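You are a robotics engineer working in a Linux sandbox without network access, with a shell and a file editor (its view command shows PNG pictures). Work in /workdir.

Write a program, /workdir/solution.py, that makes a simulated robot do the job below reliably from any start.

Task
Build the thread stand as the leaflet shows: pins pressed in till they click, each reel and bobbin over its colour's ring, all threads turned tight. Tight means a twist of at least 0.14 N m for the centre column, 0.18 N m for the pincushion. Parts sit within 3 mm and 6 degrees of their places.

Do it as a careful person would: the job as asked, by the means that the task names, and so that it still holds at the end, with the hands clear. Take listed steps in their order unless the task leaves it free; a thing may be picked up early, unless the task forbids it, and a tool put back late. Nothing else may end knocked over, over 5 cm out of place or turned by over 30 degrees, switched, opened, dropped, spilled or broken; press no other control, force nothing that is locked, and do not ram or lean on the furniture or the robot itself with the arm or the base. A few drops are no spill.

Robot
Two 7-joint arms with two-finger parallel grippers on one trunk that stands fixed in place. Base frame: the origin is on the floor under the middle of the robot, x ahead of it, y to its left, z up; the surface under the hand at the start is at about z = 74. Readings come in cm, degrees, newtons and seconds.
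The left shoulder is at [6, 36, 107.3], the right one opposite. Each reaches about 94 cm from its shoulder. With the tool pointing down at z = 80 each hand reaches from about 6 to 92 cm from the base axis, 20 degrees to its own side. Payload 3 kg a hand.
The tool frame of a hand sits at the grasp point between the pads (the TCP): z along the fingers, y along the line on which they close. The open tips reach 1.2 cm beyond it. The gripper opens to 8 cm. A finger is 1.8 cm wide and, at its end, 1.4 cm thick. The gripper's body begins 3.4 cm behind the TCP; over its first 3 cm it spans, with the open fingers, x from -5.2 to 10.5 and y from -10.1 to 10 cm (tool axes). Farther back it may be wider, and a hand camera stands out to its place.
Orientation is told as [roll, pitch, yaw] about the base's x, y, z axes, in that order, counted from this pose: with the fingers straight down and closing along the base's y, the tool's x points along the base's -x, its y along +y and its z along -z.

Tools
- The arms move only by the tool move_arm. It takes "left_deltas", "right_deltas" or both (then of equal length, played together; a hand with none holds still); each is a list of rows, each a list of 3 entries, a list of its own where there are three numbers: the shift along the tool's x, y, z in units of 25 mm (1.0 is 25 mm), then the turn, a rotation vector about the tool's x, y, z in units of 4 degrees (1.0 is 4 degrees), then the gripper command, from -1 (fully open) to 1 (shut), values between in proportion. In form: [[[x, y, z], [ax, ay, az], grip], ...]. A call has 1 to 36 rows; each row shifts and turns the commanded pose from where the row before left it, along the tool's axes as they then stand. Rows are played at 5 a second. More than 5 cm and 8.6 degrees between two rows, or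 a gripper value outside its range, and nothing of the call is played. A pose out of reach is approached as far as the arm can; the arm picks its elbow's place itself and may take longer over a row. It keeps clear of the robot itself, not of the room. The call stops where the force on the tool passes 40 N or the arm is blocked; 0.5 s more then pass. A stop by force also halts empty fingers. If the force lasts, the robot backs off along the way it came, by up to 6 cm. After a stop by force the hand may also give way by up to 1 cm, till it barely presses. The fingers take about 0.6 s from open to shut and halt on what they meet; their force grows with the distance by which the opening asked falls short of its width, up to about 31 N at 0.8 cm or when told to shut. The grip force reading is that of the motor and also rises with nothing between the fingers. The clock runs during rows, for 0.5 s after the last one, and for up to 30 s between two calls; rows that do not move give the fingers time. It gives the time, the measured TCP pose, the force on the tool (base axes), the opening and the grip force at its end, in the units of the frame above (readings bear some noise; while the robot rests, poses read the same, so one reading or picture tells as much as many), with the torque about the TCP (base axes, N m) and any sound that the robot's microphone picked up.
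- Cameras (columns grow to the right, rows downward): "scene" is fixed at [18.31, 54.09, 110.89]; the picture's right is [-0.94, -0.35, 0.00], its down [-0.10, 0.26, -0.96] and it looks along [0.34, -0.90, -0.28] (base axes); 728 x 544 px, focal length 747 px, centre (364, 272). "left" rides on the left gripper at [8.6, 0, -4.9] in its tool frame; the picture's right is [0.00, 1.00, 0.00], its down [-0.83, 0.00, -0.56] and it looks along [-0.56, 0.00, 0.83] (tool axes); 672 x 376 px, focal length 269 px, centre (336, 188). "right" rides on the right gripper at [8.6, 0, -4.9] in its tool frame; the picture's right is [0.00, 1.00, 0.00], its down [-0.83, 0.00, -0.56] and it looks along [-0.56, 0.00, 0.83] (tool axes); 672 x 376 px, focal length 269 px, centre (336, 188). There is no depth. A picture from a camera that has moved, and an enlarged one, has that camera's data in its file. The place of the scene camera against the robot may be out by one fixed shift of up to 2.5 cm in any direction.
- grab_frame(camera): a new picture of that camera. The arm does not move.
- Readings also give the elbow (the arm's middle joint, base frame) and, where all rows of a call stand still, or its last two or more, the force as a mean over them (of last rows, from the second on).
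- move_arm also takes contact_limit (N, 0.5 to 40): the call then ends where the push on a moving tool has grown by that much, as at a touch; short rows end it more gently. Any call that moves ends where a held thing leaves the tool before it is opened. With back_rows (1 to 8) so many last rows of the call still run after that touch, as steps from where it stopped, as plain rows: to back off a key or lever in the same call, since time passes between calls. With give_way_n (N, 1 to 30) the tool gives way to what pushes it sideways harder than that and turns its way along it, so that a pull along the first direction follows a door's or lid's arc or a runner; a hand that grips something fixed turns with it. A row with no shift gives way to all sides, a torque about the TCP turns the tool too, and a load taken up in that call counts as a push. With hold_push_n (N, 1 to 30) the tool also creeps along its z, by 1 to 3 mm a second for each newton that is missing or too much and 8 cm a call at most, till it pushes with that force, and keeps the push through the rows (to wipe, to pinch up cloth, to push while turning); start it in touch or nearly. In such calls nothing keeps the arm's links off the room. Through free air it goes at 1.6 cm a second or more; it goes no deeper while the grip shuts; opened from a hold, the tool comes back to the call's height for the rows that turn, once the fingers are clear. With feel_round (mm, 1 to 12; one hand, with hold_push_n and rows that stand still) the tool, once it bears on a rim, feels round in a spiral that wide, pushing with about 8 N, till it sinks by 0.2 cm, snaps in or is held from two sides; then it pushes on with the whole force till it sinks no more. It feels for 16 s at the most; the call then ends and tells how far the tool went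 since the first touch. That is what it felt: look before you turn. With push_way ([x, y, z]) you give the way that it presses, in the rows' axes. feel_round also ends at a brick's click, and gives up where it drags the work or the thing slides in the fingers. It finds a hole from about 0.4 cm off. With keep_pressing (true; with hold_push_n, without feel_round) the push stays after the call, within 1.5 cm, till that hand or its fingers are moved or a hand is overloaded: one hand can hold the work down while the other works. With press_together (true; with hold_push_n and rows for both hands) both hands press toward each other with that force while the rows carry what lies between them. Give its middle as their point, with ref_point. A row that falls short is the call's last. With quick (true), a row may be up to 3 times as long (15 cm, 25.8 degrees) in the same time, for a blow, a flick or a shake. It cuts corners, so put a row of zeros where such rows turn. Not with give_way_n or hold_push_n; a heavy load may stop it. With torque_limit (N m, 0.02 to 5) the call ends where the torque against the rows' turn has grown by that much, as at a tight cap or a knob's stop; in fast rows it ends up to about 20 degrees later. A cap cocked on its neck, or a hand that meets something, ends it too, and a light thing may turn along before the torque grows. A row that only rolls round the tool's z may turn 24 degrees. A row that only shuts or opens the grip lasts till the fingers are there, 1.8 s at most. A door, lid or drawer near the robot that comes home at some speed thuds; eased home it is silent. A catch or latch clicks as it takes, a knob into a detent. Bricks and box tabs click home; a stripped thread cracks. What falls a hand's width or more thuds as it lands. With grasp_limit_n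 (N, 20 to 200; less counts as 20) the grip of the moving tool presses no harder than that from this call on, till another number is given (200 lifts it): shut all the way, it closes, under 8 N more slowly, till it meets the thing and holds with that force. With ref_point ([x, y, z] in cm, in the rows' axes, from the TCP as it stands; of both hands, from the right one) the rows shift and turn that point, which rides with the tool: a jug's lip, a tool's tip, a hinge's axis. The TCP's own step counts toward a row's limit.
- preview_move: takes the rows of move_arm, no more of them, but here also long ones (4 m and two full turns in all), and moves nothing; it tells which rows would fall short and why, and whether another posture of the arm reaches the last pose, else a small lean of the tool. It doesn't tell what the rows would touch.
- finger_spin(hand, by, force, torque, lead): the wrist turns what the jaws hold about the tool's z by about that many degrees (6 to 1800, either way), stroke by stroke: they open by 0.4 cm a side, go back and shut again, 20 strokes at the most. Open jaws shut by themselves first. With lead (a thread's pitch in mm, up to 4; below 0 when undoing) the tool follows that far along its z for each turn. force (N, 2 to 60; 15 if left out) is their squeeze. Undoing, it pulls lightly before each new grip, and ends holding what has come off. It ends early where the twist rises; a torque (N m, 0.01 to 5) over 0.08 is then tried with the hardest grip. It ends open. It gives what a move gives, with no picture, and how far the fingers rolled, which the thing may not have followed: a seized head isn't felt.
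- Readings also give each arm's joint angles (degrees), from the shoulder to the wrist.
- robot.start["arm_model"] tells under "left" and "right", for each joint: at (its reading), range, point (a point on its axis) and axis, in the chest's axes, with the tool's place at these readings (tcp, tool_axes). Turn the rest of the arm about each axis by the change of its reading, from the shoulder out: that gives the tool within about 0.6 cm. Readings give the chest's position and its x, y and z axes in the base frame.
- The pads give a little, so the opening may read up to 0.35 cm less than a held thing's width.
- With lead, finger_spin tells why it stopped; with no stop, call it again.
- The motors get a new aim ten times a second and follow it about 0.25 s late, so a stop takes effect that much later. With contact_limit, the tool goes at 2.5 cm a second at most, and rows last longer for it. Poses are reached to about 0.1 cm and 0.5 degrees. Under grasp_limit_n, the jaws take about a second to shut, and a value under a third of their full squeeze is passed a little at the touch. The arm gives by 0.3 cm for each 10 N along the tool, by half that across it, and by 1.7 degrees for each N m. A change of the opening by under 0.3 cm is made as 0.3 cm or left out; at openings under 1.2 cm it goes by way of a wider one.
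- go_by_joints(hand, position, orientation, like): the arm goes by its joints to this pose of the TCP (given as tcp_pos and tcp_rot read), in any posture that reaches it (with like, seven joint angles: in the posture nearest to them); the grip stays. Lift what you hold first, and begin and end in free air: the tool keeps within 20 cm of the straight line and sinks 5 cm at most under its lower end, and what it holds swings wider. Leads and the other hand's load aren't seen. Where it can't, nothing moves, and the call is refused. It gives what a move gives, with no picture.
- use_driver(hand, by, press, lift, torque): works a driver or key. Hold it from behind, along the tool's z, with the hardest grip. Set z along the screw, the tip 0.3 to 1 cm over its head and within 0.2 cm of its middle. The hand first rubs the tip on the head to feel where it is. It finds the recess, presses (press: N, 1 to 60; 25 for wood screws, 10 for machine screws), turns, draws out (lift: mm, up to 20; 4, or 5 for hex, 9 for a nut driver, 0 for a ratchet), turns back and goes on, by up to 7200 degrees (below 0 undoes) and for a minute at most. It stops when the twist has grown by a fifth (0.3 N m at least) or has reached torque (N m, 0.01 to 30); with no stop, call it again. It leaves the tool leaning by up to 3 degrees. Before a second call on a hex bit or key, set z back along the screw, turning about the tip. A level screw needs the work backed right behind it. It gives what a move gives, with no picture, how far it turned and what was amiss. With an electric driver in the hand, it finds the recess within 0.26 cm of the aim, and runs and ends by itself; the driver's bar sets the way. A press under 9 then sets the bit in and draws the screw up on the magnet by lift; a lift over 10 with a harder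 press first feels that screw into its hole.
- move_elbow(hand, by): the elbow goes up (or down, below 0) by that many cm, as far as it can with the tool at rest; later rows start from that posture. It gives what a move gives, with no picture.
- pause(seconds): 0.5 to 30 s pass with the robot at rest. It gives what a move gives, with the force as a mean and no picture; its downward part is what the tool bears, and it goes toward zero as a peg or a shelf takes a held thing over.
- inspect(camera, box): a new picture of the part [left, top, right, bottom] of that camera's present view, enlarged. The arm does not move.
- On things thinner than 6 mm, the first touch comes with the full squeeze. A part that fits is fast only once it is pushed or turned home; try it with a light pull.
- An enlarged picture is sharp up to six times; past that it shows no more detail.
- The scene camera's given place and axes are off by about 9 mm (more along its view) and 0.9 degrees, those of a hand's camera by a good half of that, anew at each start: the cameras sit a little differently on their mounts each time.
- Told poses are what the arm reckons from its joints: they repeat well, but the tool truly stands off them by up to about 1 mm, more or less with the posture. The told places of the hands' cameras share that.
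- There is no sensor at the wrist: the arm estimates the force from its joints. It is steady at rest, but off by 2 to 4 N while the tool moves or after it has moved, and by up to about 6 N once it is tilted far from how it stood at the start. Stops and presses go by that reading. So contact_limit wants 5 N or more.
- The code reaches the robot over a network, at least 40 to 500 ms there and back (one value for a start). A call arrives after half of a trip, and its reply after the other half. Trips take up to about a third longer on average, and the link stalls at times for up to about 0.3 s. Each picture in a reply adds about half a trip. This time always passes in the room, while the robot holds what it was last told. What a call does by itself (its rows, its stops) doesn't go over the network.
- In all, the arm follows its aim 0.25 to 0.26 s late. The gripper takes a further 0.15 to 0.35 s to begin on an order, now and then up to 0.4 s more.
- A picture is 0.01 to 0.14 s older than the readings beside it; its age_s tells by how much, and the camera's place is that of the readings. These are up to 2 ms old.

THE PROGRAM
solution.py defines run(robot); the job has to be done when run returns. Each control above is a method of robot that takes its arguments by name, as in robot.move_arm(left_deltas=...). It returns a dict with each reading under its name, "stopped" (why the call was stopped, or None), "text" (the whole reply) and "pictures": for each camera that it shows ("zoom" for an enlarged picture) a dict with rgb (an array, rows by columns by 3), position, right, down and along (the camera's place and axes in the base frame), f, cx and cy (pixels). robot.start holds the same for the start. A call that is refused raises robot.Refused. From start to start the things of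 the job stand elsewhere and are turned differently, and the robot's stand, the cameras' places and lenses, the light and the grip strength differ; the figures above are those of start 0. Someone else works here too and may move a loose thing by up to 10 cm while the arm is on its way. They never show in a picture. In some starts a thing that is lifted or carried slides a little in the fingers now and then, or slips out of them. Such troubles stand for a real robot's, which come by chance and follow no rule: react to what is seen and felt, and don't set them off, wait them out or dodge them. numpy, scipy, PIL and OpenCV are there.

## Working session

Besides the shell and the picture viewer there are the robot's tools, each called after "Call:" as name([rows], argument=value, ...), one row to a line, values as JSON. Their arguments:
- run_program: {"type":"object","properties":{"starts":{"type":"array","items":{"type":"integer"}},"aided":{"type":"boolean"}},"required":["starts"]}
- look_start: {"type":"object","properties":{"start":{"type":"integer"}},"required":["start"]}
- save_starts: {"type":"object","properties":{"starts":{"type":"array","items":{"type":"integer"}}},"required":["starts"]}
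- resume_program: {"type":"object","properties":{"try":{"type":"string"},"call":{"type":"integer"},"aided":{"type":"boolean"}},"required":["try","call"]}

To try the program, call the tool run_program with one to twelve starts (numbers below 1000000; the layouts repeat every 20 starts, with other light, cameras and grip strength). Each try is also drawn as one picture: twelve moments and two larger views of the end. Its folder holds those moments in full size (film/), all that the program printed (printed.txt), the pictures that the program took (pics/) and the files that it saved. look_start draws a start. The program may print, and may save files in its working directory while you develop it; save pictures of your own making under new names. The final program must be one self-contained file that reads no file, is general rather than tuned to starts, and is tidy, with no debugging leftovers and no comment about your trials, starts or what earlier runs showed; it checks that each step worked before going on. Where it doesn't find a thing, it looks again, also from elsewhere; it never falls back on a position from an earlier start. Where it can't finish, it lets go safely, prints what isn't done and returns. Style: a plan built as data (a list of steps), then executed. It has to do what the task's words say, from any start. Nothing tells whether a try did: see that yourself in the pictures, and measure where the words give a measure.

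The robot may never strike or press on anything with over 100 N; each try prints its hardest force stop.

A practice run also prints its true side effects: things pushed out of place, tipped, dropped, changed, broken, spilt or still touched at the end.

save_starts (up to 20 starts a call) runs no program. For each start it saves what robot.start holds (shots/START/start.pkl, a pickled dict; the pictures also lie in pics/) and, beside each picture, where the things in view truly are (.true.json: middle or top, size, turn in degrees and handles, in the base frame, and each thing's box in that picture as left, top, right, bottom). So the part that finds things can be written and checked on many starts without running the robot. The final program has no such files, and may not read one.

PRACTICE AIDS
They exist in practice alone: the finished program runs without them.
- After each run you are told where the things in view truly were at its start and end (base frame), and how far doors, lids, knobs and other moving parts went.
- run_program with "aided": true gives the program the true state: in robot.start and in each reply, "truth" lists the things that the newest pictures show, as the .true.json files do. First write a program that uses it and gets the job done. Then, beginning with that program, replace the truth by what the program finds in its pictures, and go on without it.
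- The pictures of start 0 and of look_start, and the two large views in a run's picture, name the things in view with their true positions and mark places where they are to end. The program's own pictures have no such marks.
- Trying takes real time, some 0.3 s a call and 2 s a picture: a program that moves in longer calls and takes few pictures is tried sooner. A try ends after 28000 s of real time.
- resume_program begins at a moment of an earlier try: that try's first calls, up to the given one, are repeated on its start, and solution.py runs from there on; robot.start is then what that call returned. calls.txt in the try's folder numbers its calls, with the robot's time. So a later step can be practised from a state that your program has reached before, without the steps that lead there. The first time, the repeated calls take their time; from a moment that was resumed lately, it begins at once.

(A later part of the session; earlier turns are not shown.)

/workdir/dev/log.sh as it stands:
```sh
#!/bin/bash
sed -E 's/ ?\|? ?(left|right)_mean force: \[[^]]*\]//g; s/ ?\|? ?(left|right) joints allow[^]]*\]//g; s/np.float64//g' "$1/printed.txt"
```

Call:
run_program(starts=[22,24,25,26,27,28], aided=true)

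```text
start 22: the program ran to its end; ended at 500 s after 142 calls; force stops 0; side effects: none; picture: runs/019_start22/film.png
truly, at the start (base frame, cm): stand base middle [44.3, -20.1, 75.8], turned -84.0 degrees; red reel middle [58.9, 2.9, 76.1], turned -19.0 degrees; red bobbin middle [57.1, -26.3, 74.6], turned 80.0 degrees; yellow reel middle [33.0, -8.7, 76.1], turned -17.0 degrees; yellow bobbin middle [60.9, 10.7, 74.6], turned -75.0 degrees; blue reel middle [44.3, 9.5, 76.1], turned -57.0 degrees; blue bobbin middle [31.3, -13.9, 74.6], turned 12.0 degrees; green reel middle [44.0, -5.6, 76.1], turned 77.0 degrees; green bobbin middle [44.3, -0.1, 74.6], turned -6.0 degrees; thimble middle [62.9, -18.3, 75.1], turned -23.0 degrees; button dish middle [57.8, -43.4, 74.9], turned -105.0 degrees; reel pin middle [49.5, 8.5, 78.4], turned 90.0 degrees; reel pin middle [49.5, 3.5, 78.4], turned 90.0 degrees; reel pin middle [49.5, -1.5, 78.4], turned 90.0 degrees; reel pin middle [49.5, -6.5, 78.4], turned 90.0 degrees; centre column middle [43.2, -45.8, 75.6], turned -11.0 degrees
truly, at the end (base frame, cm): stand base middle [44.2, -20.1, 75.8], turned -84.0 degrees; red reel middle [58.9, 2.9, 76.1], turned -19.0 degrees; red bobbin middle [57.1, -26.3, 74.6], turned 80.0 degrees; yellow reel middle [33.0, -8.7, 76.1], turned -17.0 degrees; yellow bobbin middle [60.9, 10.7, 74.6], turned -75.0 degrees; blue reel middle [44.3, 9.5, 76.1], turned -57.0 degrees; blue bobbin middle [31.3, -13.9, 74.6], turned 12.0 degrees; green reel middle [44.0, -5.6, 76.1], turned 77.0 degrees; green bobbin middle [44.3, -0.1, 74.6], turned -6.0 degrees; thimble middle [62.9, -18.3, 75.1], turned -23.0 degrees; button dish middle [57.8, -43.4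, 74.9], turned -105.0 degrees; reel pin middle [54.0, 8.6, 75.1], turned 95.0 degrees; reel pin middle [47.2, -13.5, 79.0], turned 87.0 degrees; reel pin middle [48.5, -25.9, 79.0], turned 84.0 degrees; reel pin middle [41.3, -26.6, 79.0], turned 88.0 degrees; centre column middle [44.2, -20.1, 81.3], turned -83.0 degrees
0.2 -0.2 90.0] F[-2 2 2] w1.77 J[43 30 3 111 -2 39 -43] 
  132 t465 r move_a9 {'contact_limit': 10} [49.48 8.76 81.25] [0.2 -0.2 90.0] F[-0 1 -0] w1.77 J[43 35 3 110 -2 35 -43] 
  133 t467 r move_a3  [49.48 8.76 81.25] [0.2 -0.2 90.0] F[-0 1 -0] w0.46 J[43 35 3 110 -2 35 -43] 
   pick pin for the red ring held [0.06 -0.00 6.65] ax[-0.00 0.00 -1.00] (9s)
  134 t469 r move_a20  [49.21 7.47 86.11] [0.1 -0.3 90.1] F[-2 2 0] w0.00 J[42 28 3 114 -2 39 -44] stopped in row 6 (right hand): the held thing left the tool; the commanded pose is now the measured one
  135 t470 r pause {'seconds': 0.8} [49.20 7.49 86.07] [0.2 -0.2 90.0] F[-1 1 -0] w0.00 J[42 28 3 114 -2 39 -44] 
!! the pin for the red ring slipped out of the fingers
=== pin for the red ring call 135 wall 488
  136 t472 r move_a8  [49.21 7.48 97.99] [0.2 -0.2 90.0] F[2 0 -2] w0.00 J[41 17 5 110 -1 53 -44] 
  137 t476 r move_a14  [48.82 7.13 93.53] [0.1 20.0 45.3] F[-0 0 -0] w0.00 J[46 30 -1 93 0 76 -0] 
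  138 picture look_at/looks_round
  139 t480 r move_a17  [51.61 2.42 92.80] [0.0 5.2 115.3] F[-1 1 0] w0.00 J[36 19 5 115 -9 48 -68] 
  140 picture look_at/looks_round
   seek pin for the red ring True [49.71 7.40 74.80] ax[0.98 0.18 -0.08] [0.53 1.00 1.20] (5s)
!! no grip on the pin for the red ring leads to its place
=== pin for the red ring call 140 wall 499
!! no grip on the pin for the red ring leads to its place
=== pin for the red ring call 140 wall 500
!! no grip on the pin for the red ring leads to its place
=== pin for the red ring call 140 wall 501
!! no grip on the pin for the red ring leads to its place
=== pin for the red ring call 140 wall 502
!! no grip on the pin for the red ring leads to its place
=== pin for the red ring call 140 wall 503
!! no grip on the pin for the red ring leads to its place
=== pin for the red ring call 140 wall 503
!! no grip on the pin for the red ring leads to its place
=== pin for the red ring call 140 wall 504
!! no grip on the pin for the red ring leads to its place
=== pin for the red ring call 140 wall 505
!! no grip on the pin for the red ring leads to its place
  141 t494 r move_a8  [51.57 2.46 103.96] [0.0 5.2 115.3] F[-1 -0 -1] w0.00 J[36 11 6 109 -7 62 -70] 
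  142 t500 r move_a27  [38.02 -50.41 107.96] [0.1 -0.1 -0.1] F[-0 -0 0] w0.00 J[-6 -38 -17 151 -11 66 -14] 
Not done: pin for the red ring, green reel, blue reel, yellow reel, red reel, green bobbin, blue bobbin, yellow bobbin, red bobbin, thimble, button dish, pincushion
=== END calls 142 wall 512

start 24: the program ran to its end; ended at 1234 s after 379 calls; force stops 0; side effects: none; picture: runs/019_start24/film.png
truly, at the start (base frame, cm): stand base middle [62.0, -21.8, 75.8], turned -91.0 degrees; red reel middle [76.9, -17.7, 76.1], turned 176.0 degrees; red bobbin middle [60.1, -47.1, 74.6], turned -33.0 degrees; yellow reel middle [51.6, 3.8, 76.1], turned -59.0 degrees; yellow bobbin middle [44.7, -21.0, 74.6], turned -29.0 degrees; blue reel middle [51.0, -12.5, 76.1], turned -58.0 degrees; blue bobbin middle [51.0, -41.7, 74.6], turned 120.0 degrees; green reel middle [75.0, -12.1, 76.1], turned 118.0 degrees; green bobbin middle [49.3, -20.5, 74.6], turned 56.0 degrees; thimble middle [51.2, -33.0, 75.1], turned -64.0 degrees; button dish middle [71.6, -44.7, 74.9], turned 91.0 degrees; reel pin middle [64.5, 8.5, 78.4], turned 90.0 degrees; reel pin middle [64.5, 3.5, 78.4], turned 90.0 degrees; reel pin middle [64.5, -1.5, 78.4], turned 90.0 degrees; reel pin middle [64.5, -6.5, 78.4], turned 90.0 degrees; centre column middle [51.6, -6.6, 75.6], turned -6.0 degrees
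truly, at the end (base frame, cm): stand base middle [61.9, -21.8, 75.8], turned -91.0 degrees; red reel middle [58.4, -15.6, 78.6], turned -165.0 degrees; red bobbin middle [58.5, -15.6, 81.3], turned -44.0 degrees; yellow reel middle [65.6, -15.8, 78.6], turned -59.0 degrees; blue reel middle [65.3, -28.1, 78.6], turned -61.0 degrees; blue bobbin middle [65.3, -28.2, 81.3], turned 119.0 degrees; green reel middle [58.3, -28.0, 78.6], turned 137.0 degrees; green bobbin middle [58.2, -27.9, 81.3], turned 86.0 degrees; thimble middle [57.2, -21.7, 77.3], turned -55.0 degrees; button dish middle [61.9, -21.9, 85.6], turned 92.0 degrees; reel pin middle [65.4, -28.1, 79.0], turned 96.0 degrees; reel pin middle [58.2, -28.0, 79.0], turned 100.0 degrees; centre column middle [61.9, -21.8, 81.3], turned 122.0 degrees; pincushion middle [61.9, -21.8, 87.7], turned -9.0 degrees; iron handle middle [60.0, 44.2, 83.1], turned -90.0 degrees
 49.0] F[-0 -0 -1] w4.08 J[11 18 3 121 -1 41 -34] 
  365 t1083 r move_a5  [61.91 -21.84 90.24] [0.4 0.0 49.0] F[0 -0 -1] w4.08 J[11 18 4 121 -1 41 -34] 
  366 t1086 r move_a11 {'contact_limit': 7} [61.91 -21.79 88.95] [0.4 0.0 49.0] F[0 1 0] w4.08 J[11 20 3 121 -1 39 -34] stopped in row 10 (right hand): the force on the tool changed by as much as was asked; the commanded pose now lies on the row's line, as far along as the tool got
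  367 t1087 r pause {'seconds': 0.8} [61.91 -21.79 88.95] [0.3 0.0 49.0] F[0 0 0] w4.08 J[11 20 3 121 -1 39 -34] 
   lower True above 0.44 lead 1.20 gap 0.00 foot [0.06 0.05] load [-0.01 -0.09 3.27] (9s)
  368 t1140 r finger {'by': 720.0, 'force': 20, 'torque': 0.3, 'lead': 1.25} [61.88 -21.86 88.73] [0.8 0.3 48.8] F[0 0 -1] w6.19 J[21 20 -7 121 4 40 -38] fingers rolled: 720.0 | strokes: 6
  369 t1195 r finger {'by': 720.0, 'force': 20, 'torque': 0.3, 'lead': 1.25} [61.90 -21.87 88.57] [1.5 0.2 48.3] F[-0 0 -1] w6.19 J[21 20 -7 121 5 40 -38] fingers rolled: 720.0 | strokes: 6
  370 t1209 r finger {'by': 720.0, 'force': 20, 'torque': 0.3, 'lead': 1.25} [61.89 -21.86 88.58] [1.2 0.4 33.9] F[0 0 -1] w6.19 J[23 20 -9 121 6 40 -24] fingers rolled: 2.0 | strokes: 2 | stopped: the twist at the wrist rose to the torque asked for
  371 t1211 r move_a3  [61.89 -21.86 88.57] [1.2 0.4 33.9] F[0 0 -1] w5.39 J[23 20 -9 121 6 40 -24] 
  372 t1216 r move_a21  [57.00 -14.58 95.48] [-0.1 -9.9 -55.8] F[0 -0 -2] w5.39 J[44 10 -19 126 -10 44 88] 
  373 picture look_at/looks_round
  374 t1220 r move_a16  [53.48 -24.09 95.43] [0.0 -10.0 14.3] F[0 1 -0] w5.39 J[34 -4 -20 145 -2 28 2] 
  375 picture look_at/looks_round
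  376 t1225 r move_a16  [61.05 -30.63 95.44] [0.3 -10.1 84.0] F[-0 0 -1] w5.39 J[29 10 -26 126 20 46 -95] 
  377 picture look_at/looks_round
seated? green reel [0.8  0.93 1.81] [0.06 0.02 0.  ]
seated? blue reel [0.8  0.95 1.16] [-0.09  0.08 -0.01]
seated? red reel [0.83 0.93 1.4 ] [-0.1   0.04  0.17]
seated? green bobbin [0.82 1.   2.17] [-0.04  0.09 -0.04]
seated? blue bobbin [0.83 1.   1.58] [-0.04 -0.02 -0.04]
seated? red bobbin [0.86 1.   1.71] [-0.03  0.01 -0.  ]
seated? thimble [0.86 0.95 2.28] [-0.01  0.11 -0.1 ]
seated? button dish [0.85 1.   2.17] [ 0.01  0.04 -0.02]
  378 t1229 r move_a7  [61.05 -30.64 104.01] [0.3 -10.1 84.0] F[0 0 -2] w5.39 J[29 2 -26 121 13 56 -89] 
  379 t1234 r move_a18  [38.02 -50.43 108.03] [0.1 0.2 0.1] F[1 0 -1] w5.39 J[-1 -38 -21 151 -14 67 -12] 
The thread stand is built.
=== END calls 379 wall 1226

start 25: the program ran to its end; ended at 583 s after 161 calls; force stops 0; side effects: none; picture: runs/019_start25/film.png
truly, at the start (base frame, cm): stand base middle [57.0, -24.9, 75.8], turned 92.0 degrees; red reel middle [53.6, -0.5, 76.1], turned -111.0 degrees; red bobbin middle [41.0, -52.0, 74.6], turned -169.0 degrees; yellow reel middle [47.1, -6.5, 76.1], turned 76.0 degrees; yellow bobbin middle [42.2, 1.9, 74.6], turned -111.0 degrees; blue reel middle [64.8, -5.4, 76.1], turned -85.0 degrees; blue bobbin middle [68.3, -19.5, 74.6], turned -101.0 degrees; green reel middle [53.7, -7.7, 76.1], turned 152.0 degrees; green bobbin middle [40.4, -27.4, 74.6], turned 60.0 degrees; thimble middle [42.7, -42.1, 75.1], turned -85.0 degrees; button dish middle [51.7, -44.3, 74.9], turned 80.0 degrees; reel pin middle [59.5, 3.5, 78.4], turned 90.0 degrees; reel pin middle [59.5, -1.5, 78.4], turned 90.0 degrees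; reel pin middle [59.5, -6.5, 78.4], turned 90.0 degrees; reel pin middle [59.5, -11.5, 78.4], turned 90.0 degrees; centre column middle [42.2, -20.2, 75.6], turned 173.0 degrees
truly, at the end (base frame, cm): stand base middle [57.0, -24.9, 75.8], turned 92.0 degrees; red reel middle [53.6, -0.5, 76.1], turned -111.0 degrees; red bobbin middle [41.0, -52.0, 74.6], turned -169.0 degrees; yellow reel middle [47.1, -6.5, 76.1], turned 76.0 degrees; yellow bobbin middle [42.2, 1.9, 74.6], turned -111.0 degrees; blue reel middle [64.8, -5.4, 76.1], turned -85.0 degrees; blue bobbin middle [65.3, -13.1, 74.6], turned -92.0 degrees; green reel middle [53.7, -7.7, 76.1], turned 152.0 degrees; green bobbin middle [40.4, -27.4, 74.6], turned 60.0 degrees; thimble middle [42.7, -42.1, 75.1], turned -85.0 degrees; button dish middle [51.7, -44.3, 74.9], turned 80.0 degrees; reel pin middle [65.0, -31.4, 75.8], turned -155.0 degrees; reel pin middle [53.7, -31.2, 79.0], turned 90.0 degrees; reel pin middle [53.2, -18.8, 79.0], turned 93.0 degrees; reel pin middle [60.4, -18.6, 79.0], turned 83.0 degrees; centre column middle [57.0, -24.9, 81.3], turned -80.0 degrees
sh_n': 20} [61.66 -31.16 82.33] [-0.2 11.1 -17.5] F[3 -2 15] w0.53 J[11 29 -7 117 10 46 14] 
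  150 t530 r move_a8 {'hold_push_n': 25} [61.48 -31.08 81.29] [-0.2 10.9 -17.5] F[4 -2 18] w0.47 J[11 30 -6 117 10 44 14] 
  151 t532 r move_a8 {'hold_push_n': 30} [61.27 -31.13 80.26] [-0.5 11.0 -17.6] F[2 -6 30] w0.47 J[11 31 -6 117 10 43 14] 
  152 t534 r move_a3  [61.32 -31.17 80.25] [-0.5 11.2 -17.5] F[-0 1 -2] w1.77 J[10 31 -6 117 10 43 14] 
  153 t536 r move_a6  [60.65 -30.93 82.18] [-0.3 11.6 -17.5] F[0 -0 -2] w1.77 J[11 28 -6 118 10 45 15] 
  154 picture leave/click
   track_stand True [56.99 -24.79 74.03] 92.0 [0.29 0.21] [0.27 0.25] [0.81 0.69] [0.00 0.00] [0.00 0.00] [0.00 0.00] [0.00 0.00] 
seated? pin for the red ring [0.11 1.   0.97] [0.06 0.14 0.39]
!! the pin for the red ring is not seen on its seat
=== pin for the red ring call 154 wall 543
  155 t539 r move_a10  [60.63 -30.90 98.03] [-0.3 11.6 -17.5] F[-0 2 -3] w1.77 J[11 12 -8 115 6 64 18] 
  156 t542 r move_a11  [60.37 -30.90 93.59] [0.2 20.1 5.2] F[-1 1 -2] w1.77 J[10 20 -5 110 2 71 -1] 
  157 picture look_at/looks_round
  158 t546 r move_a17  [59.47 -36.12 92.78] [0.0 5.3 75.2] F[-1 1 -4] w1.77 J[2 10 -1 128 -7 43 -69] 
  159 picture look_at/looks_round
   seek pin for the red ring True [64.44 -20.38 74.25] ax[-0.14 -0.88 0.44] [0.59 1.00 1.03] (5s)
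!! no grip on the pin for the red ring leads to its place
=== pin for the red ring call 159 wall 562
!! no grip on the pin for the red ring leads to its place
=== pin for the red ring call 159 wall 571
!! no grip on the pin for the red ring leads to its place
=== pin for the red ring call 159 wall 580
!! no grip on the pin for the red ring leads to its place
=== pin for the red ring call 159 wall 590
!! no grip on the pin for the red ring leads to its place
=== pin for the red ring call 159 wall 599
!! no grip on the pin for the red ring leads to its place
=== pin for the red ring call 159 wall 608
!! no grip on the pin for the red ring leads to its place
=== pin for the red ring call 159 wall 616
!! no grip on the pin for the red ring leads to its place
  160 t579 r move_a8  [59.44 -36.14 104.01] [0.2 5.0 75.3] F[0 -1 -2] w1.77 J[2 0 -0 122 -6 59 -71] 
  161 t583 r move_a17  [38.04 -50.29 108.00] [-0.1 -0.1 0.2] F[-1 1 -2] w1.77 J[-17 -36 -6 152 -4 65 -21] 
Not done: pin for the red ring, green reel, blue reel, yellow reel, red reel, green bobbin, blue bobbin, yellow bobbin, red bobbin, thimble, button dish, pincushion
=== END calls 161 wall 635

start 26: the program ran to its end; ended at 478 s after 115 calls; force stops 0; side effects: none; picture: runs/019_start26/film.png
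truly, at the start (base frame, cm): stand base middle [60.9, -22.6, 75.8], turned -95.0 degrees; red reel middle [51.7, 11.1, 76.1], turned -138.0 degrees; red bobbin middle [51.1, 3.7, 74.6], turned 14.0 degrees; yellow reel middle [58.1, 14.3, 76.1], turned 144.0 degrees; yellow bobbin middle [81.9, 6.0, 74.6], turned 119.0 degrees; blue reel middle [55.4, -4.0, 76.1], turned -113.0 degrees; blue bobbin middle [53.6, -46.6, 74.6], turned -172.0 degrees; green reel middle [76.9, -23.7, 76.1], turned 145.0 degrees; green bobbin middle [49.2, -29.4, 74.6], turned -103.0 degrees; thimble middle [49.8, -19.1, 75.1], turned 139.0 degrees; button dish middle [65.8, -44.5, 74.9], turned -18.0 degrees; reel pin middle [64.5, 8.5, 78.4], turned 90.0 degrees; reel pin middle [64.5, 3.5, 78.4], turned 90.0 degrees; reel pin middle [64.5, -1.5, 78.4], turned 90.0 degrees; reel pin middle [64.5, -6.5, 78.4], turned 90.0 degrees; centre column middle [46.1, -38.0, 75.6], turned -173.0 degrees
truly, at the end (base frame, cm): stand base middle [60.9, -22.6, 75.8], turned -95.0 degrees; red bobbin middle [51.1, 3.7, 74.6], turned 14.0 degrees; yellow bobbin middle [81.9, 6.0, 74.6], turned 119.0 degrees; blue reel middle [55.4, -4.0, 76.1], turned -113.0 degrees; blue bobbin middle [53.6, -46.6, 74.6], turned -172.0 degrees; green reel middle [76.9, -23.7, 76.1], turned 145.0 degrees; green bobbin middle [49.2, -29.4, 74.6], turned -103.0 degrees; thimble middle [49.8, -19.1, 75.1], turned 139.0 degrees; button dish middle [65.8, -44.5, 74.9], turned -18.0 degrees; reel pin middle [64.5, 8.5, 78.4], turned 90.0 degrees; reel pin middle [64.5, 3.5, 78.4], turned 90.0 degrees; reel pin middle [64.5, -1.5, 78.4], turned 90.0 degrees; reel pin middle [56.0, -33.0, 75.8], turned 29.0 degrees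; centre column middle [60.9, -22.6, 81.3], turned 73.0 degrees; pincushion middle [46.9, -49.8, 76.5], turned -74.0 degrees; handle nut middle [60.0, 38.5, 86.7], turned -90.0 degrees
34 30 63] 
  104 t438 r move_a8 {'hold_push_n': 25} [56.81 -28.65 80.78] [0.2 12.3 -84.7] F[-2 -2 16] w0.48 J[18 23 -10 132 36 29 62] 
  105 t441 r move_a8 {'hold_push_n': 30} [56.80 -28.51 80.29] [0.0 12.4 -84.7] F[-7 -5 29] w0.48 J[18 24 -10 132 36 28 61] 
  106 t444 r move_a3  [56.85 -28.46 80.31] [0.1 12.4 -84.7] F[0 -0 -0] w1.79 J[18 24 -10 132 36 28 61] 
  107 t446 r move_a6  [56.76 -28.31 82.51] [0.1 12.4 -84.7] F[0 -0 -2] w1.79 J[19 21 -11 133 34 30 64] 
  108 picture leave/click
   track_stand True [60.95 -22.63 74.03] -95.4 [0.62 0.44] [0.16 0.16] [0.00 0.00] [0.00 0.00] 
seated? pin for the green ring [0.03 1.   1.  ] [ 0.04 -0.04  0.41]
!! the pin for the green ring is not seen on its seat
=== pin for the green ring call 108 wall 467
  109 t450 r move_a10  [56.68 -28.29 98.01] [0.1 12.4 -84.7] F[1 -1 -0] w1.79 J[22 1 -16 132 17 48 79] 
  110 t454 r move_a19  [56.21 -28.51 93.57] [-0.1 19.9 8.4] F[1 0 0] w1.79 J[18 14 -10 118 2 67 -2] 
  111 picture look_at/looks_round
  112 t459 r move_a17  [55.60 -33.78 92.80] [-0.2 5.0 78.5] F[0 1 1] w1.79 J[12 4 -8 136 -7 40 -70] 
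  113 picture look_at/looks_round
   seek pin for the green ring True [57.63 -28.91 74.85] ax[-0.12 -0.99 -0.11] [0.52 1.00 0.75] (6s)
!! no grip on the pin for the green ring leads to its place
=== pin for the green ring call 113 wall 482
!! no grip on the pin for the green ring leads to its place
=== pin for the green ring call 113 wall 483
!! no grip on the pin for the green ring leads to its place
=== pin for the green ring call 113 wall 484
!! no grip on the pin for the green ring leads to its place
=== pin for the green ring call 113 wall 485
!! no grip on the pin for the green ring leads to its place
=== pin for the green ring call 113 wall 486
!! no grip on the pin for the green ring leads to its place
=== pin for the green ring call 113 wall 487
!! no grip on the pin for the green ring leads to its place
=== pin for the green ring call 113 wall 487
!! no grip on the pin for the green ring leads to its place
  114 t474 r move_a8  [55.56 -33.76 104.04] [-0.3 5.0 78.5] F[0 1 -1] w1.79 J[12 -6 -8 130 -7 57 -70] 
  115 t478 r move_a18  [37.94 -50.26 107.98] [-0.1 0.0 0.0] F[-0 -0 -0] w1.79 J[-9 -37 -14 152 -9 65 -16] 
Not done: pin for the green ring, pin for the blue ring, pin for the yellow ring, pin for the red ring, green reel, blue reel, yellow reel, red reel, green bobbin, blue bobbin, yellow bobbin, red bobbin, thimble, button dish, pincushion
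=== END calls 115 wall 494

start 27: the program ran to its end; ended at 308 s after 115 calls; force stops 0; side effects: none; picture: runs/019_start27/film.png
truly, at the start (base frame, cm): stand base middle [66.4, -19.6, 75.8], turned 83.0 degrees; red reel middle [42.8, -9.8, 76.1], turned -110.0 degrees; red bobbin middle [41.9, -31.7, 74.6], turned -9.0 degrees; yellow reel middle [71.6, -3.6, 76.1], turned -70.0 degrees; yellow bobbin middle [50.4, -18.8, 74.6], turned 57.0 degrees; blue reel middle [78.8, 8.2, 76.1], turned -82.0 degrees; blue bobbin middle [50.8, -9.2, 74.6], turned 138.0 degrees; green reel middle [51.8, 1.3, 76.1], turned 6.0 degrees; green bobbin middle [43.7, -17.9, 74.6], turned -130.0 degrees; thimble middle [42.0, -36.3, 75.1], turned 164.0 degrees; button dish middle [54.7, -40.4, 74.9], turned 80.0 degrees; reel pin middle [59.5, 8.5, 78.4], turned 90.0 degrees; reel pin middle [59.5, 3.5, 78.4], turned 90.0 degrees; reel pin middle [59.5, -1.5, 78.4], turned 90.0 degrees; reel pin middle [59.5, -6.5, 78.4], turned 90.0 degrees; centre column middle [46.5, -26.4, 75.6], turned 2.0 degrees
truly, at the end (base frame, cm): stand base middle [66.3, -20.1, 75.8], turned 62.0 degrees; red reel middle [42.8, -9.8, 76.1], turned -110.0 degrees; red bobbin middle [41.9, -31.7, 74.6], turned -9.0 degrees; yellow reel middle [71.6, -3.6, 76.1], turned -70.0 degrees; yellow bobbin middle [50.4, -18.8, 74.6], turned 57.0 degrees; blue reel middle [78.8, 8.2, 76.1], turned -82.0 degrees; blue bobbin middle [50.8, -9.2, 74.6], turned 138.0 degrees; green reel middle [51.8, 1.3, 76.1], turned 6.0 degrees; green bobbin middle [43.7, -17.9, 74.6], turned -130.0 degrees; thimble middle [42.0, -36.3, 75.1], turned 164.0 degrees; button dish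 middle [55.1, -41.1, 74.9], turned 84.0 degrees; reel pin middle [59.5, 8.5, 78.4], turned 90.0 degrees; reel pin middle [59.5, 3.5, 78.4], turned 90.0 degrees; reel pin middle [59.5, -1.5, 78.4], turned 90.0 degrees; reel pin middle [59.5, -6.5, 78.4], turned 90.0 degrees; centre column middle [66.3, -20.1, 81.8], turned -66.0 degrees
9 64 -50] 
  100 t278 r move_a17  [64.65 -20.48 93.67] [0.1 19.5 15.1] F[-2 2 1] w0.00 J[-23 40 47 93 -26 80 16] 
  101 picture look_at/looks_round
  102 t283 r move_a17  [64.64 -25.90 92.89] [-0.4 4.9 84.9] F[-1 2 -2] w0.00 J[-44 35 61 113 -42 58 -47] 
  103 picture look_at/looks_round
   seek centre column True [66.18 -20.01 76.73] ax[-0.00 -0.00 1.00] [0.79 1.00 1.59] 
   next_move centre column right cost 1.4 yaw 49 tilt -0 roll 0 direct 
  104 t287 r move_a12  [66.28 -20.09 89.52] [0.0 -0.2 48.8] F[-0 4 1] w4.40 J[-32 39 52 109 -39 52 -10] 
  105 picture pick/new
   refit centre column True [66.21 -20.00 76.73] ax[-0.00 -0.00 1.00] [0.76 1.00 1.00] 
  106 t289 r move_a3  [66.28 -20.09 89.52] [0.0 -0.2 48.8] F[-1 3 1] w4.40 J[-32 39 52 109 -39 52 -10] 
  107 t292 r move_a9 {'contact_limit': 10} [66.36 -20.07 85.59] [0.0 -0.2 48.8] F[-2 1 2] w4.40 J[-30 42 48 108 -42 48 -8] 
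  108 t293 r move_a5  [66.20 -20.03 85.57] [0.0 -0.2 48.8] F[-4 3 2] w4.40 J[-30 42 48 109 -42 48 -8] 
  109 t295 r move_a3  [66.19 -20.02 85.57] [0.0 -0.2 48.8] F[-4 3 2] w3.08 J[-30 42 48 109 -42 48 -8] 
   pick centre column held [0.01 0.00 8.84] ax[-0.00 0.00 -1.00] (7s)
  110 t297 r move_a10  [66.34 -20.08 87.76] [0.0 -0.4 51.3] F[-0 4 -16] w3.08 J[-32 41 51 109 -41 50 -11] 
  111 picture line_up/engage
   load [ 0.12 -0.01  8.84] 0.6773515587330758 [ 0.07 -0.01  8.96] [-0.01 -0.   -1.  ] 0.7960768794641847
   measure_load [0.12 -0.01 8.84] ax[-0.00 0.00 -1.00] [0.68 1.00 0.93] 
   track_stand False [66.20 -20.02 74.00] 61.4 [-0.07 0.39] [0.05 1.00] [0.00 0.00] 
!! the base is not where it was
=== centre column call 111 wall 371
  112 t299 r move_a8  [66.33 -20.10 92.67] [-0.2 -0.6 51.3] F[-0 1 2] w0.00 J[-35 36 55 109 -36 54 -14] stopped in row 3 (right hand): the held thing left the tool; the commanded pose is now the measured one
  113 t301 r pause {'seconds': 0.8} [66.35 -20.09 92.64] [-0.1 -0.5 51.3] F[1 3 3] w0.00 J[-35 36 55 108 -36 54 -14] 
!! the centre column slipped out of the fingers
  114 t303 r move_a8  [66.37 -20.18 104.02] [-0.1 -0.5 51.3] F[-2 2 1] w0.00 J[-40 28 63 103 -27 66 -19] 
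  115 t308 r move_a22  [38.05 -50.44 107.94] [0.0 -0.2 0.3] F[-0 3 -0] w0.00 J[-67 -46 37 150 27 71 -48] 
Not done: centre column, pin for the green ring, pin for the blue ring, pin for the yellow ring, pin for the red ring, green reel, blue reel, yellow reel, red reel, green bobbin, blue bobbin, yellow bobbin, red bobbin, thimble, button dish, pincushion
=== END calls 115 wall 377

start 28: the program ran to its end; ended at 987 s after 189 calls; force stops 0; side effects: none; picture: runs/019_start28/film.png
truly, at the start (base frame, cm): stand base middle [65.2, -24.8, 75.8], turned -90.0 degrees; red reel middle [72.3, 2.6, 76.1], turned 5.0 degrees; red bobbin middle [59.4, -46.6, 74.6], turned -86.0 degrees; yellow reel middle [53.4, -26.9, 76.1], turned -112.0 degrees; yellow bobbin middle [52.9, -20.5, 74.6], turned -111.0 degrees; blue reel middle [50.3, 9.7, 76.1], turned -122.0 degrees; blue bobbin middle [45.9, -24.2, 74.6], turned 77.0 degrees; green reel middle [60.0, -3.5, 76.1], turned 15.0 degrees; green bobbin middle [46.2, -14.4, 74.6], turned 35.0 degrees; thimble middle [50.8, -55.1, 75.1], turned 147.0 degrees; button dish middle [72.0, -42.5, 74.9], turned 177.0 degrees; reel pin middle [64.5, 3.5, 78.4], turned 90.0 degrees; reel pin middle [64.5, -1.5, 78.4], turned 90.0 degrees; reel pin middle [64.5, -6.5, 78.4], turned 90.0 degrees; reel pin middle [64.5, -11.5, 78.4], turned 90.0 degrees; centre column middle [53.6, -45.9, 75.6], turned 94.0 degrees
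truly, at the end (base frame, cm): stand base middle [65.2, -25.1, 75.8], turned -80.0 degrees; red reel middle [72.3, 2.6, 76.1], turned 5.0 degrees; red bobbin middle [59.4, -46.6, 74.6], turned -86.0 degrees; yellow reel middle [53.4, -26.9, 76.1], turned -112.0 degrees; yellow bobbin middle [52.9, -20.5, 74.6], turned -111.0 degrees; blue reel middle [50.3, 9.7, 76.1], turned -122.0 degrees; blue bobbin middle [45.9, -24.2, 74.6], turned 77.0 degrees; green reel middle [60.0, -3.5, 76.1], turned 15.0 degrees; green bobbin middle [46.2, -14.4, 74.6], turned 35.0 degrees; thimble middle [50.8, -55.1, 75.1], turned 147.0 degrees; button dish middle [72.0, -42.5, 74.9], turned 177.0 degrees; reel pin middle [64.5, 3.5, 78.4], turned 90.0 degrees; reel pin middle [64.5, -1.5, 78.4], turned 90.0 degrees; reel pin middle [64.5, -6.5, 78.4], turned 90.0 degrees; reel pin middle [64.5, -11.5, 78.4], turned 90.0 degrees; centre column middle [65.2, -25.1, 81.7], turned -55.0 degrees
114 -45 119 112 50 54 -80] stopped in row 4 (right hand): the held thing left the tool; the commanded pose is now the measured one
  174 t954 r pause {'seconds': 0.8} [65.49 -25.12 88.04] [0.0 -0.3 59.8] F[0 -0 3] w0.00 J[-114 -45 119 112 50 54 -80] 
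!! the centre column slipped out of the fingers
=== centre column call 174 wall 785
  175 t956 r move_a7  [65.44 -25.08 97.79] [0.0 -0.3 59.8] F[-1 0 -0] w0.00 J[-108 -38 109 110 41 62 -76] 
  176 t960 r move_a14  [64.97 -25.20 93.33] [-0.2 20.0 10.4] F[0 -0 1] w0.00 J[-119 -54 112 93 43 89 -27] 
  177 picture look_at/looks_round
  178 t964 r move_a17  [64.57 -30.56 92.59] [0.1 5.2 80.4] F[-1 0 -0] w0.00 J[-114 -39 114 115 37 55 -98] 
  179 picture look_at/looks_round
   seek centre column True [65.33 -25.38 76.64] ax[-0.00 0.00 1.00] [0.72 1.00 1.59] 
   next_move centre column right cost 1.4 yaw 100 tilt 0 roll 0 direct 
  180 t968 r move_a10  [65.28 -25.30 89.18] [-0.2 0.3 99.8] F[0 -1 0] w4.41 J[-118 -38 124 114 41 50 -116] 
  181 picture pick/new
   refit centre column True [65.36 -25.34 76.64] ax[-0.00 0.00 1.00] [0.70 1.00 1.00] 
  182 t970 r move_a3  [65.28 -25.30 89.18] [-0.2 0.3 99.8] F[0 -1 -0] w4.41 J[-118 -38 124 114 41 50 -116] 
  183 t973 r move_a9 {'contact_limit': 10} [65.27 -25.29 85.18] [-0.2 0.3 99.8] F[-0 -0 3] w4.41 J[-121 -42 128 113 45 47 -118] 
  184 t974 r move_a5  [65.37 -25.34 85.17] [-0.2 0.3 99.8] F[1 -0 2] w4.41 J[-121 -42 128 113 45 48 -118] 
  185 t976 r move_a3  [65.30 -25.34 85.16] [-0.1 0.3 99.8] F[-3 -2 0] w3.08 J[-121 -42 128 113 45 48 -118] 
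   pick centre column held [-0.03 -0.00 8.52] ax[0.00 -0.00 -1.00] (6s)
  186 t978 r move_a10  [65.52 -25.23 88.55] [-0.1 0.2 95.4] F[-0 -0 -2] w0.00 J[-118 -40 124 113 43 51 -112] stopped in row 7 (right hand): the held thing left the tool; the commanded pose is now the measured one
  187 t980 r pause {'seconds': 0.8} [65.44 -25.25 88.01] [0.0 0.2 95.4] F[-0 -1 3] w0.00 J[-118 -40 124 113 43 51 -112] 
!! the centre column slipped out of the fingers
  188 t982 r move_a10  [65.38 -25.27 103.82] [0.0 0.2 95.4] F[-0 -2 -0] w0.00 J[-107 -28 109 108 30 66 -105] 
  189 t987 r move_a21  [37.97 -50.46 107.88] [-0.1 0.0 0.0] F[-0 0 0] w0.00 J[-80 -54 47 149 37 78 -57] 
Not done: centre column, pin for the green ring, pin for the blue ring, pin for the yellow ring, pin for the red ring, green reel, blue reel, yellow reel, red reel, green bobbin, blue bobbin, yellow bobbin, red bobbin, thimble, button dish, pincushion
=== END calls 189 wall 802
```

```bash
cd /workdir && for r in 27 28; do echo "#### $r"; dev/log.sh runs/019_start$r | grep -E "finger |!!|lower|pick |measure_load|stopped" | cut -c1-330 | head -32; done
```

```text
#### 27
!! not in the expected place: centre column
   pick centre column held [4.10 0.00 4.15] ax[-0.71 -0.00 -0.71] (9s)
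   measure_load [4.04 0.03 4.15] ax[-0.71 -0.00 -0.71] [0.62 1.00 0.53] 
   lower True above 0.04 lead 0.00 gap -0.10 foot [-0.05 -0.02] load [4.04 0.03 4.15] 
   pick centre column held [0.01 0.00 8.72] ax[-0.00 -0.00 -1.00] (8s)
   54 t191 r move_a16  [66.53 -19.66 87.54] [-0.2 -0.1 2.5] F[0 1 0] w0.62 J[-24 37 42 108 -33 48 34] stopped in row 15 (right hand): the held thing left the tool; the commanded pose is now the measured one
   measure_load [0.38 0.03 10.39] ax[-0.06 0.00 -1.00] [0.62 0.92 0.70] 
!! the centre column has swung in the fingers
   57 t194 r move_a8  [66.48 -19.62 91.94] [-0.2 -0.2 2.6] F[-2 2 0] w0.00 J[-26 32 45 108 -29 51 31] stopped in row 3 (right hand): the held thing left the tool; the commanded pose is now the measured one
!! the centre column slipped out of the fingers
   pick centre column held [-0.01 0.00 8.74] ax[-0.00 0.00 -1.00] (6s)
   measure_load [0.01 -0.04 8.74] ax[-0.00 0.00 -1.00] [0.73 1.00 0.89] 
!! the base is not where it was
   72 t222 r move_a8  [66.47 -19.70 98.04] [0.0 -0.1 42.6] F[0 2 0] w0.00 J[-35 31 58 106 -31 60 -8] heard: thud | stopped in row 8 (right hand): the held thing left the tool; the commanded pose is now the measured one
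!! the centre column slipped out of the fingers
   pick centre column held [-0.00 -0.00 8.80] ax[-0.00 -0.00 -1.00] (7s)
   measure_load [0.07 -0.03 8.80] ax[-0.00 -0.00 -1.00] [0.76 1.00 0.92] 
!! the base is not where it was
   92 t262 r move_a10  [66.27 -19.96 93.66] [0.0 19.6 15.1] F[-2 4 1] w2.08 J[-20 43 46 88 -27 83 16] stopped in row 7 (right hand): the held thing left the tool; the commanded pose is now the measured one
!! the centre column slipped out of the fingers
   pick centre column held [0.01 0.00 8.84] ax[-0.00 0.00 -1.00] (7s)
   measure_load [0.12 -0.01 8.84] ax[-0.00 0.00 -1.00] [0.68 1.00 0.93] 
!! the base is not where it was
  112 t299 r move_a8  [66.33 -20.10 92.67] [-0.2 -0.6 51.3] F[-0 1 2] w0.00 J[-35 36 55 109 -36 54 -14] stopped in row 3 (right hand): the held thing left the tool; the commanded pose is now the measured one
!! the centre column slipped out of the fingers
#### 28
!! too few pictures show the base's rings
   pick centre column held [4.00 -0.00 4.14] ax[-0.71 0.00 -0.71] (17s)
   measure_load [3.92 -0.04 4.14] ax[-0.71 0.00 -0.71] [0.62 0.95 0.54] 
   78 t288 r move_a5 {'contact_limit': 7} [53.45 -40.74 79.72] [0.0 -45.2 99.9] F[-0 0 3] w2.34 J[-148 -47 126 121 73 87 -166] stopped in row 4 (right hand): the force on the tool changed by as much as was asked; the commanded pose now lies on the row's line, as far along as the tool got
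   lower True above 0.02 lead 0.00 gap -0.10 foot [-0.00 0.05] load [3.92 -0.04 4.14] 
   pick centre column held [-0.05 0.00 8.93] ax[0.00 0.00 -1.00] (8s)
   measure_load [0.00 -0.02 8.93] ax[0.00 0.00 -1.00] [0.64 1.00 0.89] 
   91 t318 r move_a12 {'contact_limit': 7} [65.40 -24.93 85.62] [0.0 -0.2 0.2] F[0 -0 1] w3.08 J[-106 -66 106 110 71 68 -29] stopped in row 9 (right hand): the force on the tool changed by as much as was asked; the commanded pose now lies on the row's line, as far along as the tool got
   lower True above 0.43 lead 1.40 gap 0.00 foot [0.08 0.06] load [0.00 -0.02 8.93] (3s)
   93 t372 r finger {'by': 720.0, 'force': 20, 'torque': 0.25, 'lead': 1.25} [65.30 -24.94 85.52] [0.3 0.0 -0.1] F[-1 0 0] w4.80 J[-111 -54 114 111 61 58 -26] fingers rolled: 720.0 | strokes: 6
   94 t425 r finger {'by': 720.0, 'force': 20, 'torque': 0.25, 'lead': 1.25} [65.27 -24.94 85.52] [0.4 -0.2 -0.3] F[0 -1 1] w4.76 J[-111 -53 115 112 60 57 -25] fingers rolled: 720.0 | strokes: 6
   95 t490 r finger {'by': 720.0, 'force': 20, 'torque': 0.25, 'lead': 1.25} [65.24 -24.87 85.62] [0.1 -0.4 52.8] F[-1 -1 -0] w4.80 J[-112 -52 116 112 59 57 -78] fingers rolled: 487.0 | strokes: 8
   96 t542 r finger {'by': 720.0, 'force': 20, 'torque': 0.25, 'lead': 1.25} [65.33 -24.82 85.66] [-0.1 0.6 -126.3] F[0 1 1] w4.80 J[-107 -64 107 110 70 66 97] fingers rolled: 720.0 | strokes: 5
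   97 t600 r finger {'by': 720.0, 'force': 20, 'torque': 0.25, 'lead': 1.25} [65.29 -24.86 85.76] [0.2 0.5 -126.1] F[-0 -1 -0] w4.80 J[-106 -64 107 111 70 66 97] fingers rolled: 720.0 | strokes: 5
   98 t663 r finger {'by': -720.0, 'force': 20, 'torque': 0.375, 'lead': -1.25} [65.27 -24.91 85.71] [0.4 -0.9 53.1] F[-0 -0 1] w4.80 J[-112 -52 116 112 59 57 -78] fingers rolled: -720.0 | strokes: 5
   99 t740 r finger {'by': -720.0, 'force': 20, 'torque': 0.375, 'lead': -1.25} [65.25 -24.93 85.78] [-0.1 -1.2 77.2] F[1 -0 -1] w4.76 J[-120 -42 127 113 47 49 -97] fingers rolled: -720.0 | strokes: 7
  100 t806 r finger {'by': -720.0, 'force': 20, 'torque': 0.375, 'lead': -1.25} [65.28 -24.93 85.96] [0.2 -1.3 77.8] F[0 -0 0] w4.80 J[-113 -50 118 112 57 56 -102] fingers rolled: -720.0 | strokes: 6
!! the centre column doesn't run home on its thread
   pick centre column held [-0.02 -0.00 8.91] ax[0.00 0.00 -1.00] (6s)
  108 t822 r move_a10  [65.34 -24.96 88.03] [0.2 -0.1 1.0] F[-0 0 -0] w2.11 J[-107 -57 108 111 63 64 -27] stopped in row 4 (right hand): the held thing left the tool; the commanded pose is now the measured one
!! the centre column slipped out of the fingers
   pick centre column held [-0.05 0.00 8.72] ax[0.00 0.00 -1.00] (5s)
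   measure_load [-0.02 -0.06 8.72] ax[0.00 0.00 -1.00] [0.73 1.00 0.88] 
!! the base is not where it was
  122 t848 r move_a8  [65.43 -25.03 88.48] [-0.2 0.2 50.1] F[0 1 -1] w0.00 J[-112 -48 116 112 53 57 -72] stopped in row 1 (right hand): the held thing left the tool; the commanded pose is now the measured one
!! the centre column slipped out of the fingers
   pick centre column held [0.02 -0.00 8.72] ax[-0.00 0.00 -1.00] (5s)
  139 t884 r move_a10  [65.60 -25.10 88.00] [-0.3 0.1 106.2] F[-1 -0 1] w0.00 J[-118 -40 125 113 44 50 -123] stopped in row 10 (right hand): the held thing left the tool; the commanded pose is now the measured one
!! the centre column slipped out of the fingers
   pick centre column held [-0.01 -0.00 8.72] ax[-0.00 0.00 -1.00] (6s)
   measure_load [0.02 -0.11 8.72] ax[-0.00 0.00 -1.00] [0.74 1.00 0.88] 
!! the base is not where it was
```

```bash
cd /workdir && for r in 25 26; do echo "#### $r"; dev/log.sh runs/019_start$r | tac | awk '/=== pin/{n++} n==8||n==7{print}' | tac | grep -vE "^ +[0-9]+ t[0-9]+ r move_a[0-9]+  " | cut -c1-200 | head -40; done
```

```text
#### 25
  140 picture look_at/looks_round
  142 picture look_at/looks_round
   seek pin for the red ring True [61.58 -14.30 74.28] ax[-0.13 0.88 0.46] [0.51 1.00 1.30] (5s)
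  144 picture line_up/engage
   load [-0.83  0.05  7.27] 0.7248676715661653 [-0.43  0.03  6.93] [ 0.13  0.   -0.99] 0.7032463537529112
   measure_load [-0.83 0.05 7.27] ax[0.20 0.00 -0.98] [0.72 1.00 0.95] 
   track_stand True [56.97 -24.79 74.03] 92.1 [0.24 0.17] [0.34 0.32] [0.84 0.69] [0.00 0.00] [0.00 0.00] [0.00 0.00] [0.00 0.00] 
  147 t524 r move_a10 {'contact_limit': 7} [61.44 -31.08 82.68] [-0.3 11.6 -17.5] F[1 1 -2] w0.47 J[11 28 -7 117 10 46 14] stopped in row 10 (right hand): the force on the tool changed by as much as w
  148 t525 r pause {'seconds': 0.8} [61.44 -31.08 82.68] [-0.3 11.6 -17.5] F[1 1 -2] w0.47 J[11 28 -7 117 10 46 14] 
   lower True above 0.16 lead 1.00 gap 0.00 foot [0.03 -0.01] load [-0.83 0.05 7.27] (5s)
  149 t527 r move_a8 {'hold_push_n': 20} [61.66 -31.16 82.33] [-0.2 11.1 -17.5] F[3 -2 15] w0.53 J[11 29 -7 117 10 46 14] 
  150 t530 r move_a8 {'hold_push_n': 25} [61.48 -31.08 81.29] [-0.2 10.9 -17.5] F[4 -2 18] w0.47 J[11 30 -6 117 10 44 14] 
  151 t532 r move_a8 {'hold_push_n': 30} [61.27 -31.13 80.26] [-0.5 11.0 -17.6] F[2 -6 30] w0.47 J[11 31 -6 117 10 43 14] 
  154 picture leave/click
   track_stand True [56.99 -24.79 74.03] 92.0 [0.29 0.21] [0.27 0.25] [0.81 0.69] [0.00 0.00] [0.00 0.00] [0.00 0.00] [0.00 0.00] 
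seated? pin for the red ring [0.11 1.   0.97] [0.06 0.14 0.39]
!! the pin for the red ring is not seen on its seat
=== pin for the red ring call 154 wall 543
  157 picture look_at/looks_round
  159 picture look_at/looks_round
   seek pin for the red ring True [64.44 -20.38 74.25] ax[-0.14 -0.88 0.44] [0.59 1.00 1.03] (5s)
!! no grip on the pin for the red ring leads to its place
=== pin for the red ring call 159 wall 562
#### 26
   94 picture look_at/looks_round
   96 picture look_at/looks_round
   seek pin for the green ring True [68.66 -15.28 74.15] ax[-0.11 -0.85 0.51] [0.55 1.00 1.00] (6s)
   99 picture line_up/engage
   load [-0.96  0.02  7.55] 0.6720203682980862 [-1.06  0.12  7.47] [ 0.32 -0.03 -0.95] 0.724816926876704
   measure_load [-0.96 0.02 7.55] ax[0.21 0.00 -0.98] [0.67 1.00 0.89] 
   track_stand True [60.94 -22.65 74.03] -95.3 [0.59 0.42] [0.15 0.12] [0.00 0.00] [0.00 0.00] 
  102 t433 r move_a9 {'contact_limit': 7} [56.78 -29.16 82.81] [0.3 12.3 -84.8] F[2 0 1] w0.48 J[19 20 -12 133 33 31 63] 
   lower True above 0.01 lead 1.00 gap 0.00 foot [0.00 -0.01] load [-0.96 0.02 7.55] 
  103 t436 r move_a8 {'hold_push_n': 20} [56.89 -28.97 82.20] [0.1 12.3 -84.7] F[-2 -2 17] w0.51 J[19 21 -11 132 34 30 63] 
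  104 t438 r move_a8 {'hold_push_n': 25} [56.81 -28.65 80.78] [0.2 12.3 -84.7] F[-2 -2 16] w0.48 J[18 23 -10 132 36 29 62] 
  105 t441 r move_a8 {'hold_push_n': 30} [56.80 -28.51 80.29] [0.0 12.4 -84.7] F[-7 -5 29] w0.48 J[18 24 -10 132 36 28 61] 
  108 picture leave/click
   track_stand True [60.95 -22.63 74.03] -95.4 [0.62 0.44] [0.16 0.16] [0.00 0.00] [0.00 0.00] 
seated? pin for the green ring [0.03 1.   1.  ] [ 0.04 -0.04  0.41]
!! the pin for the green ring is not seen on its seat
=== pin for the green ring call 108 wall 467
  111 picture look_at/looks_round
  113 picture look_at/looks_round
   seek pin for the green ring True [57.63 -28.91 74.85] ax[-0.12 -0.99 -0.11] [0.52 1.00 0.75] (6s)
!! no grip on the pin for the green ring leads to its place
=== pin for the green ring call 113 wall 482
```

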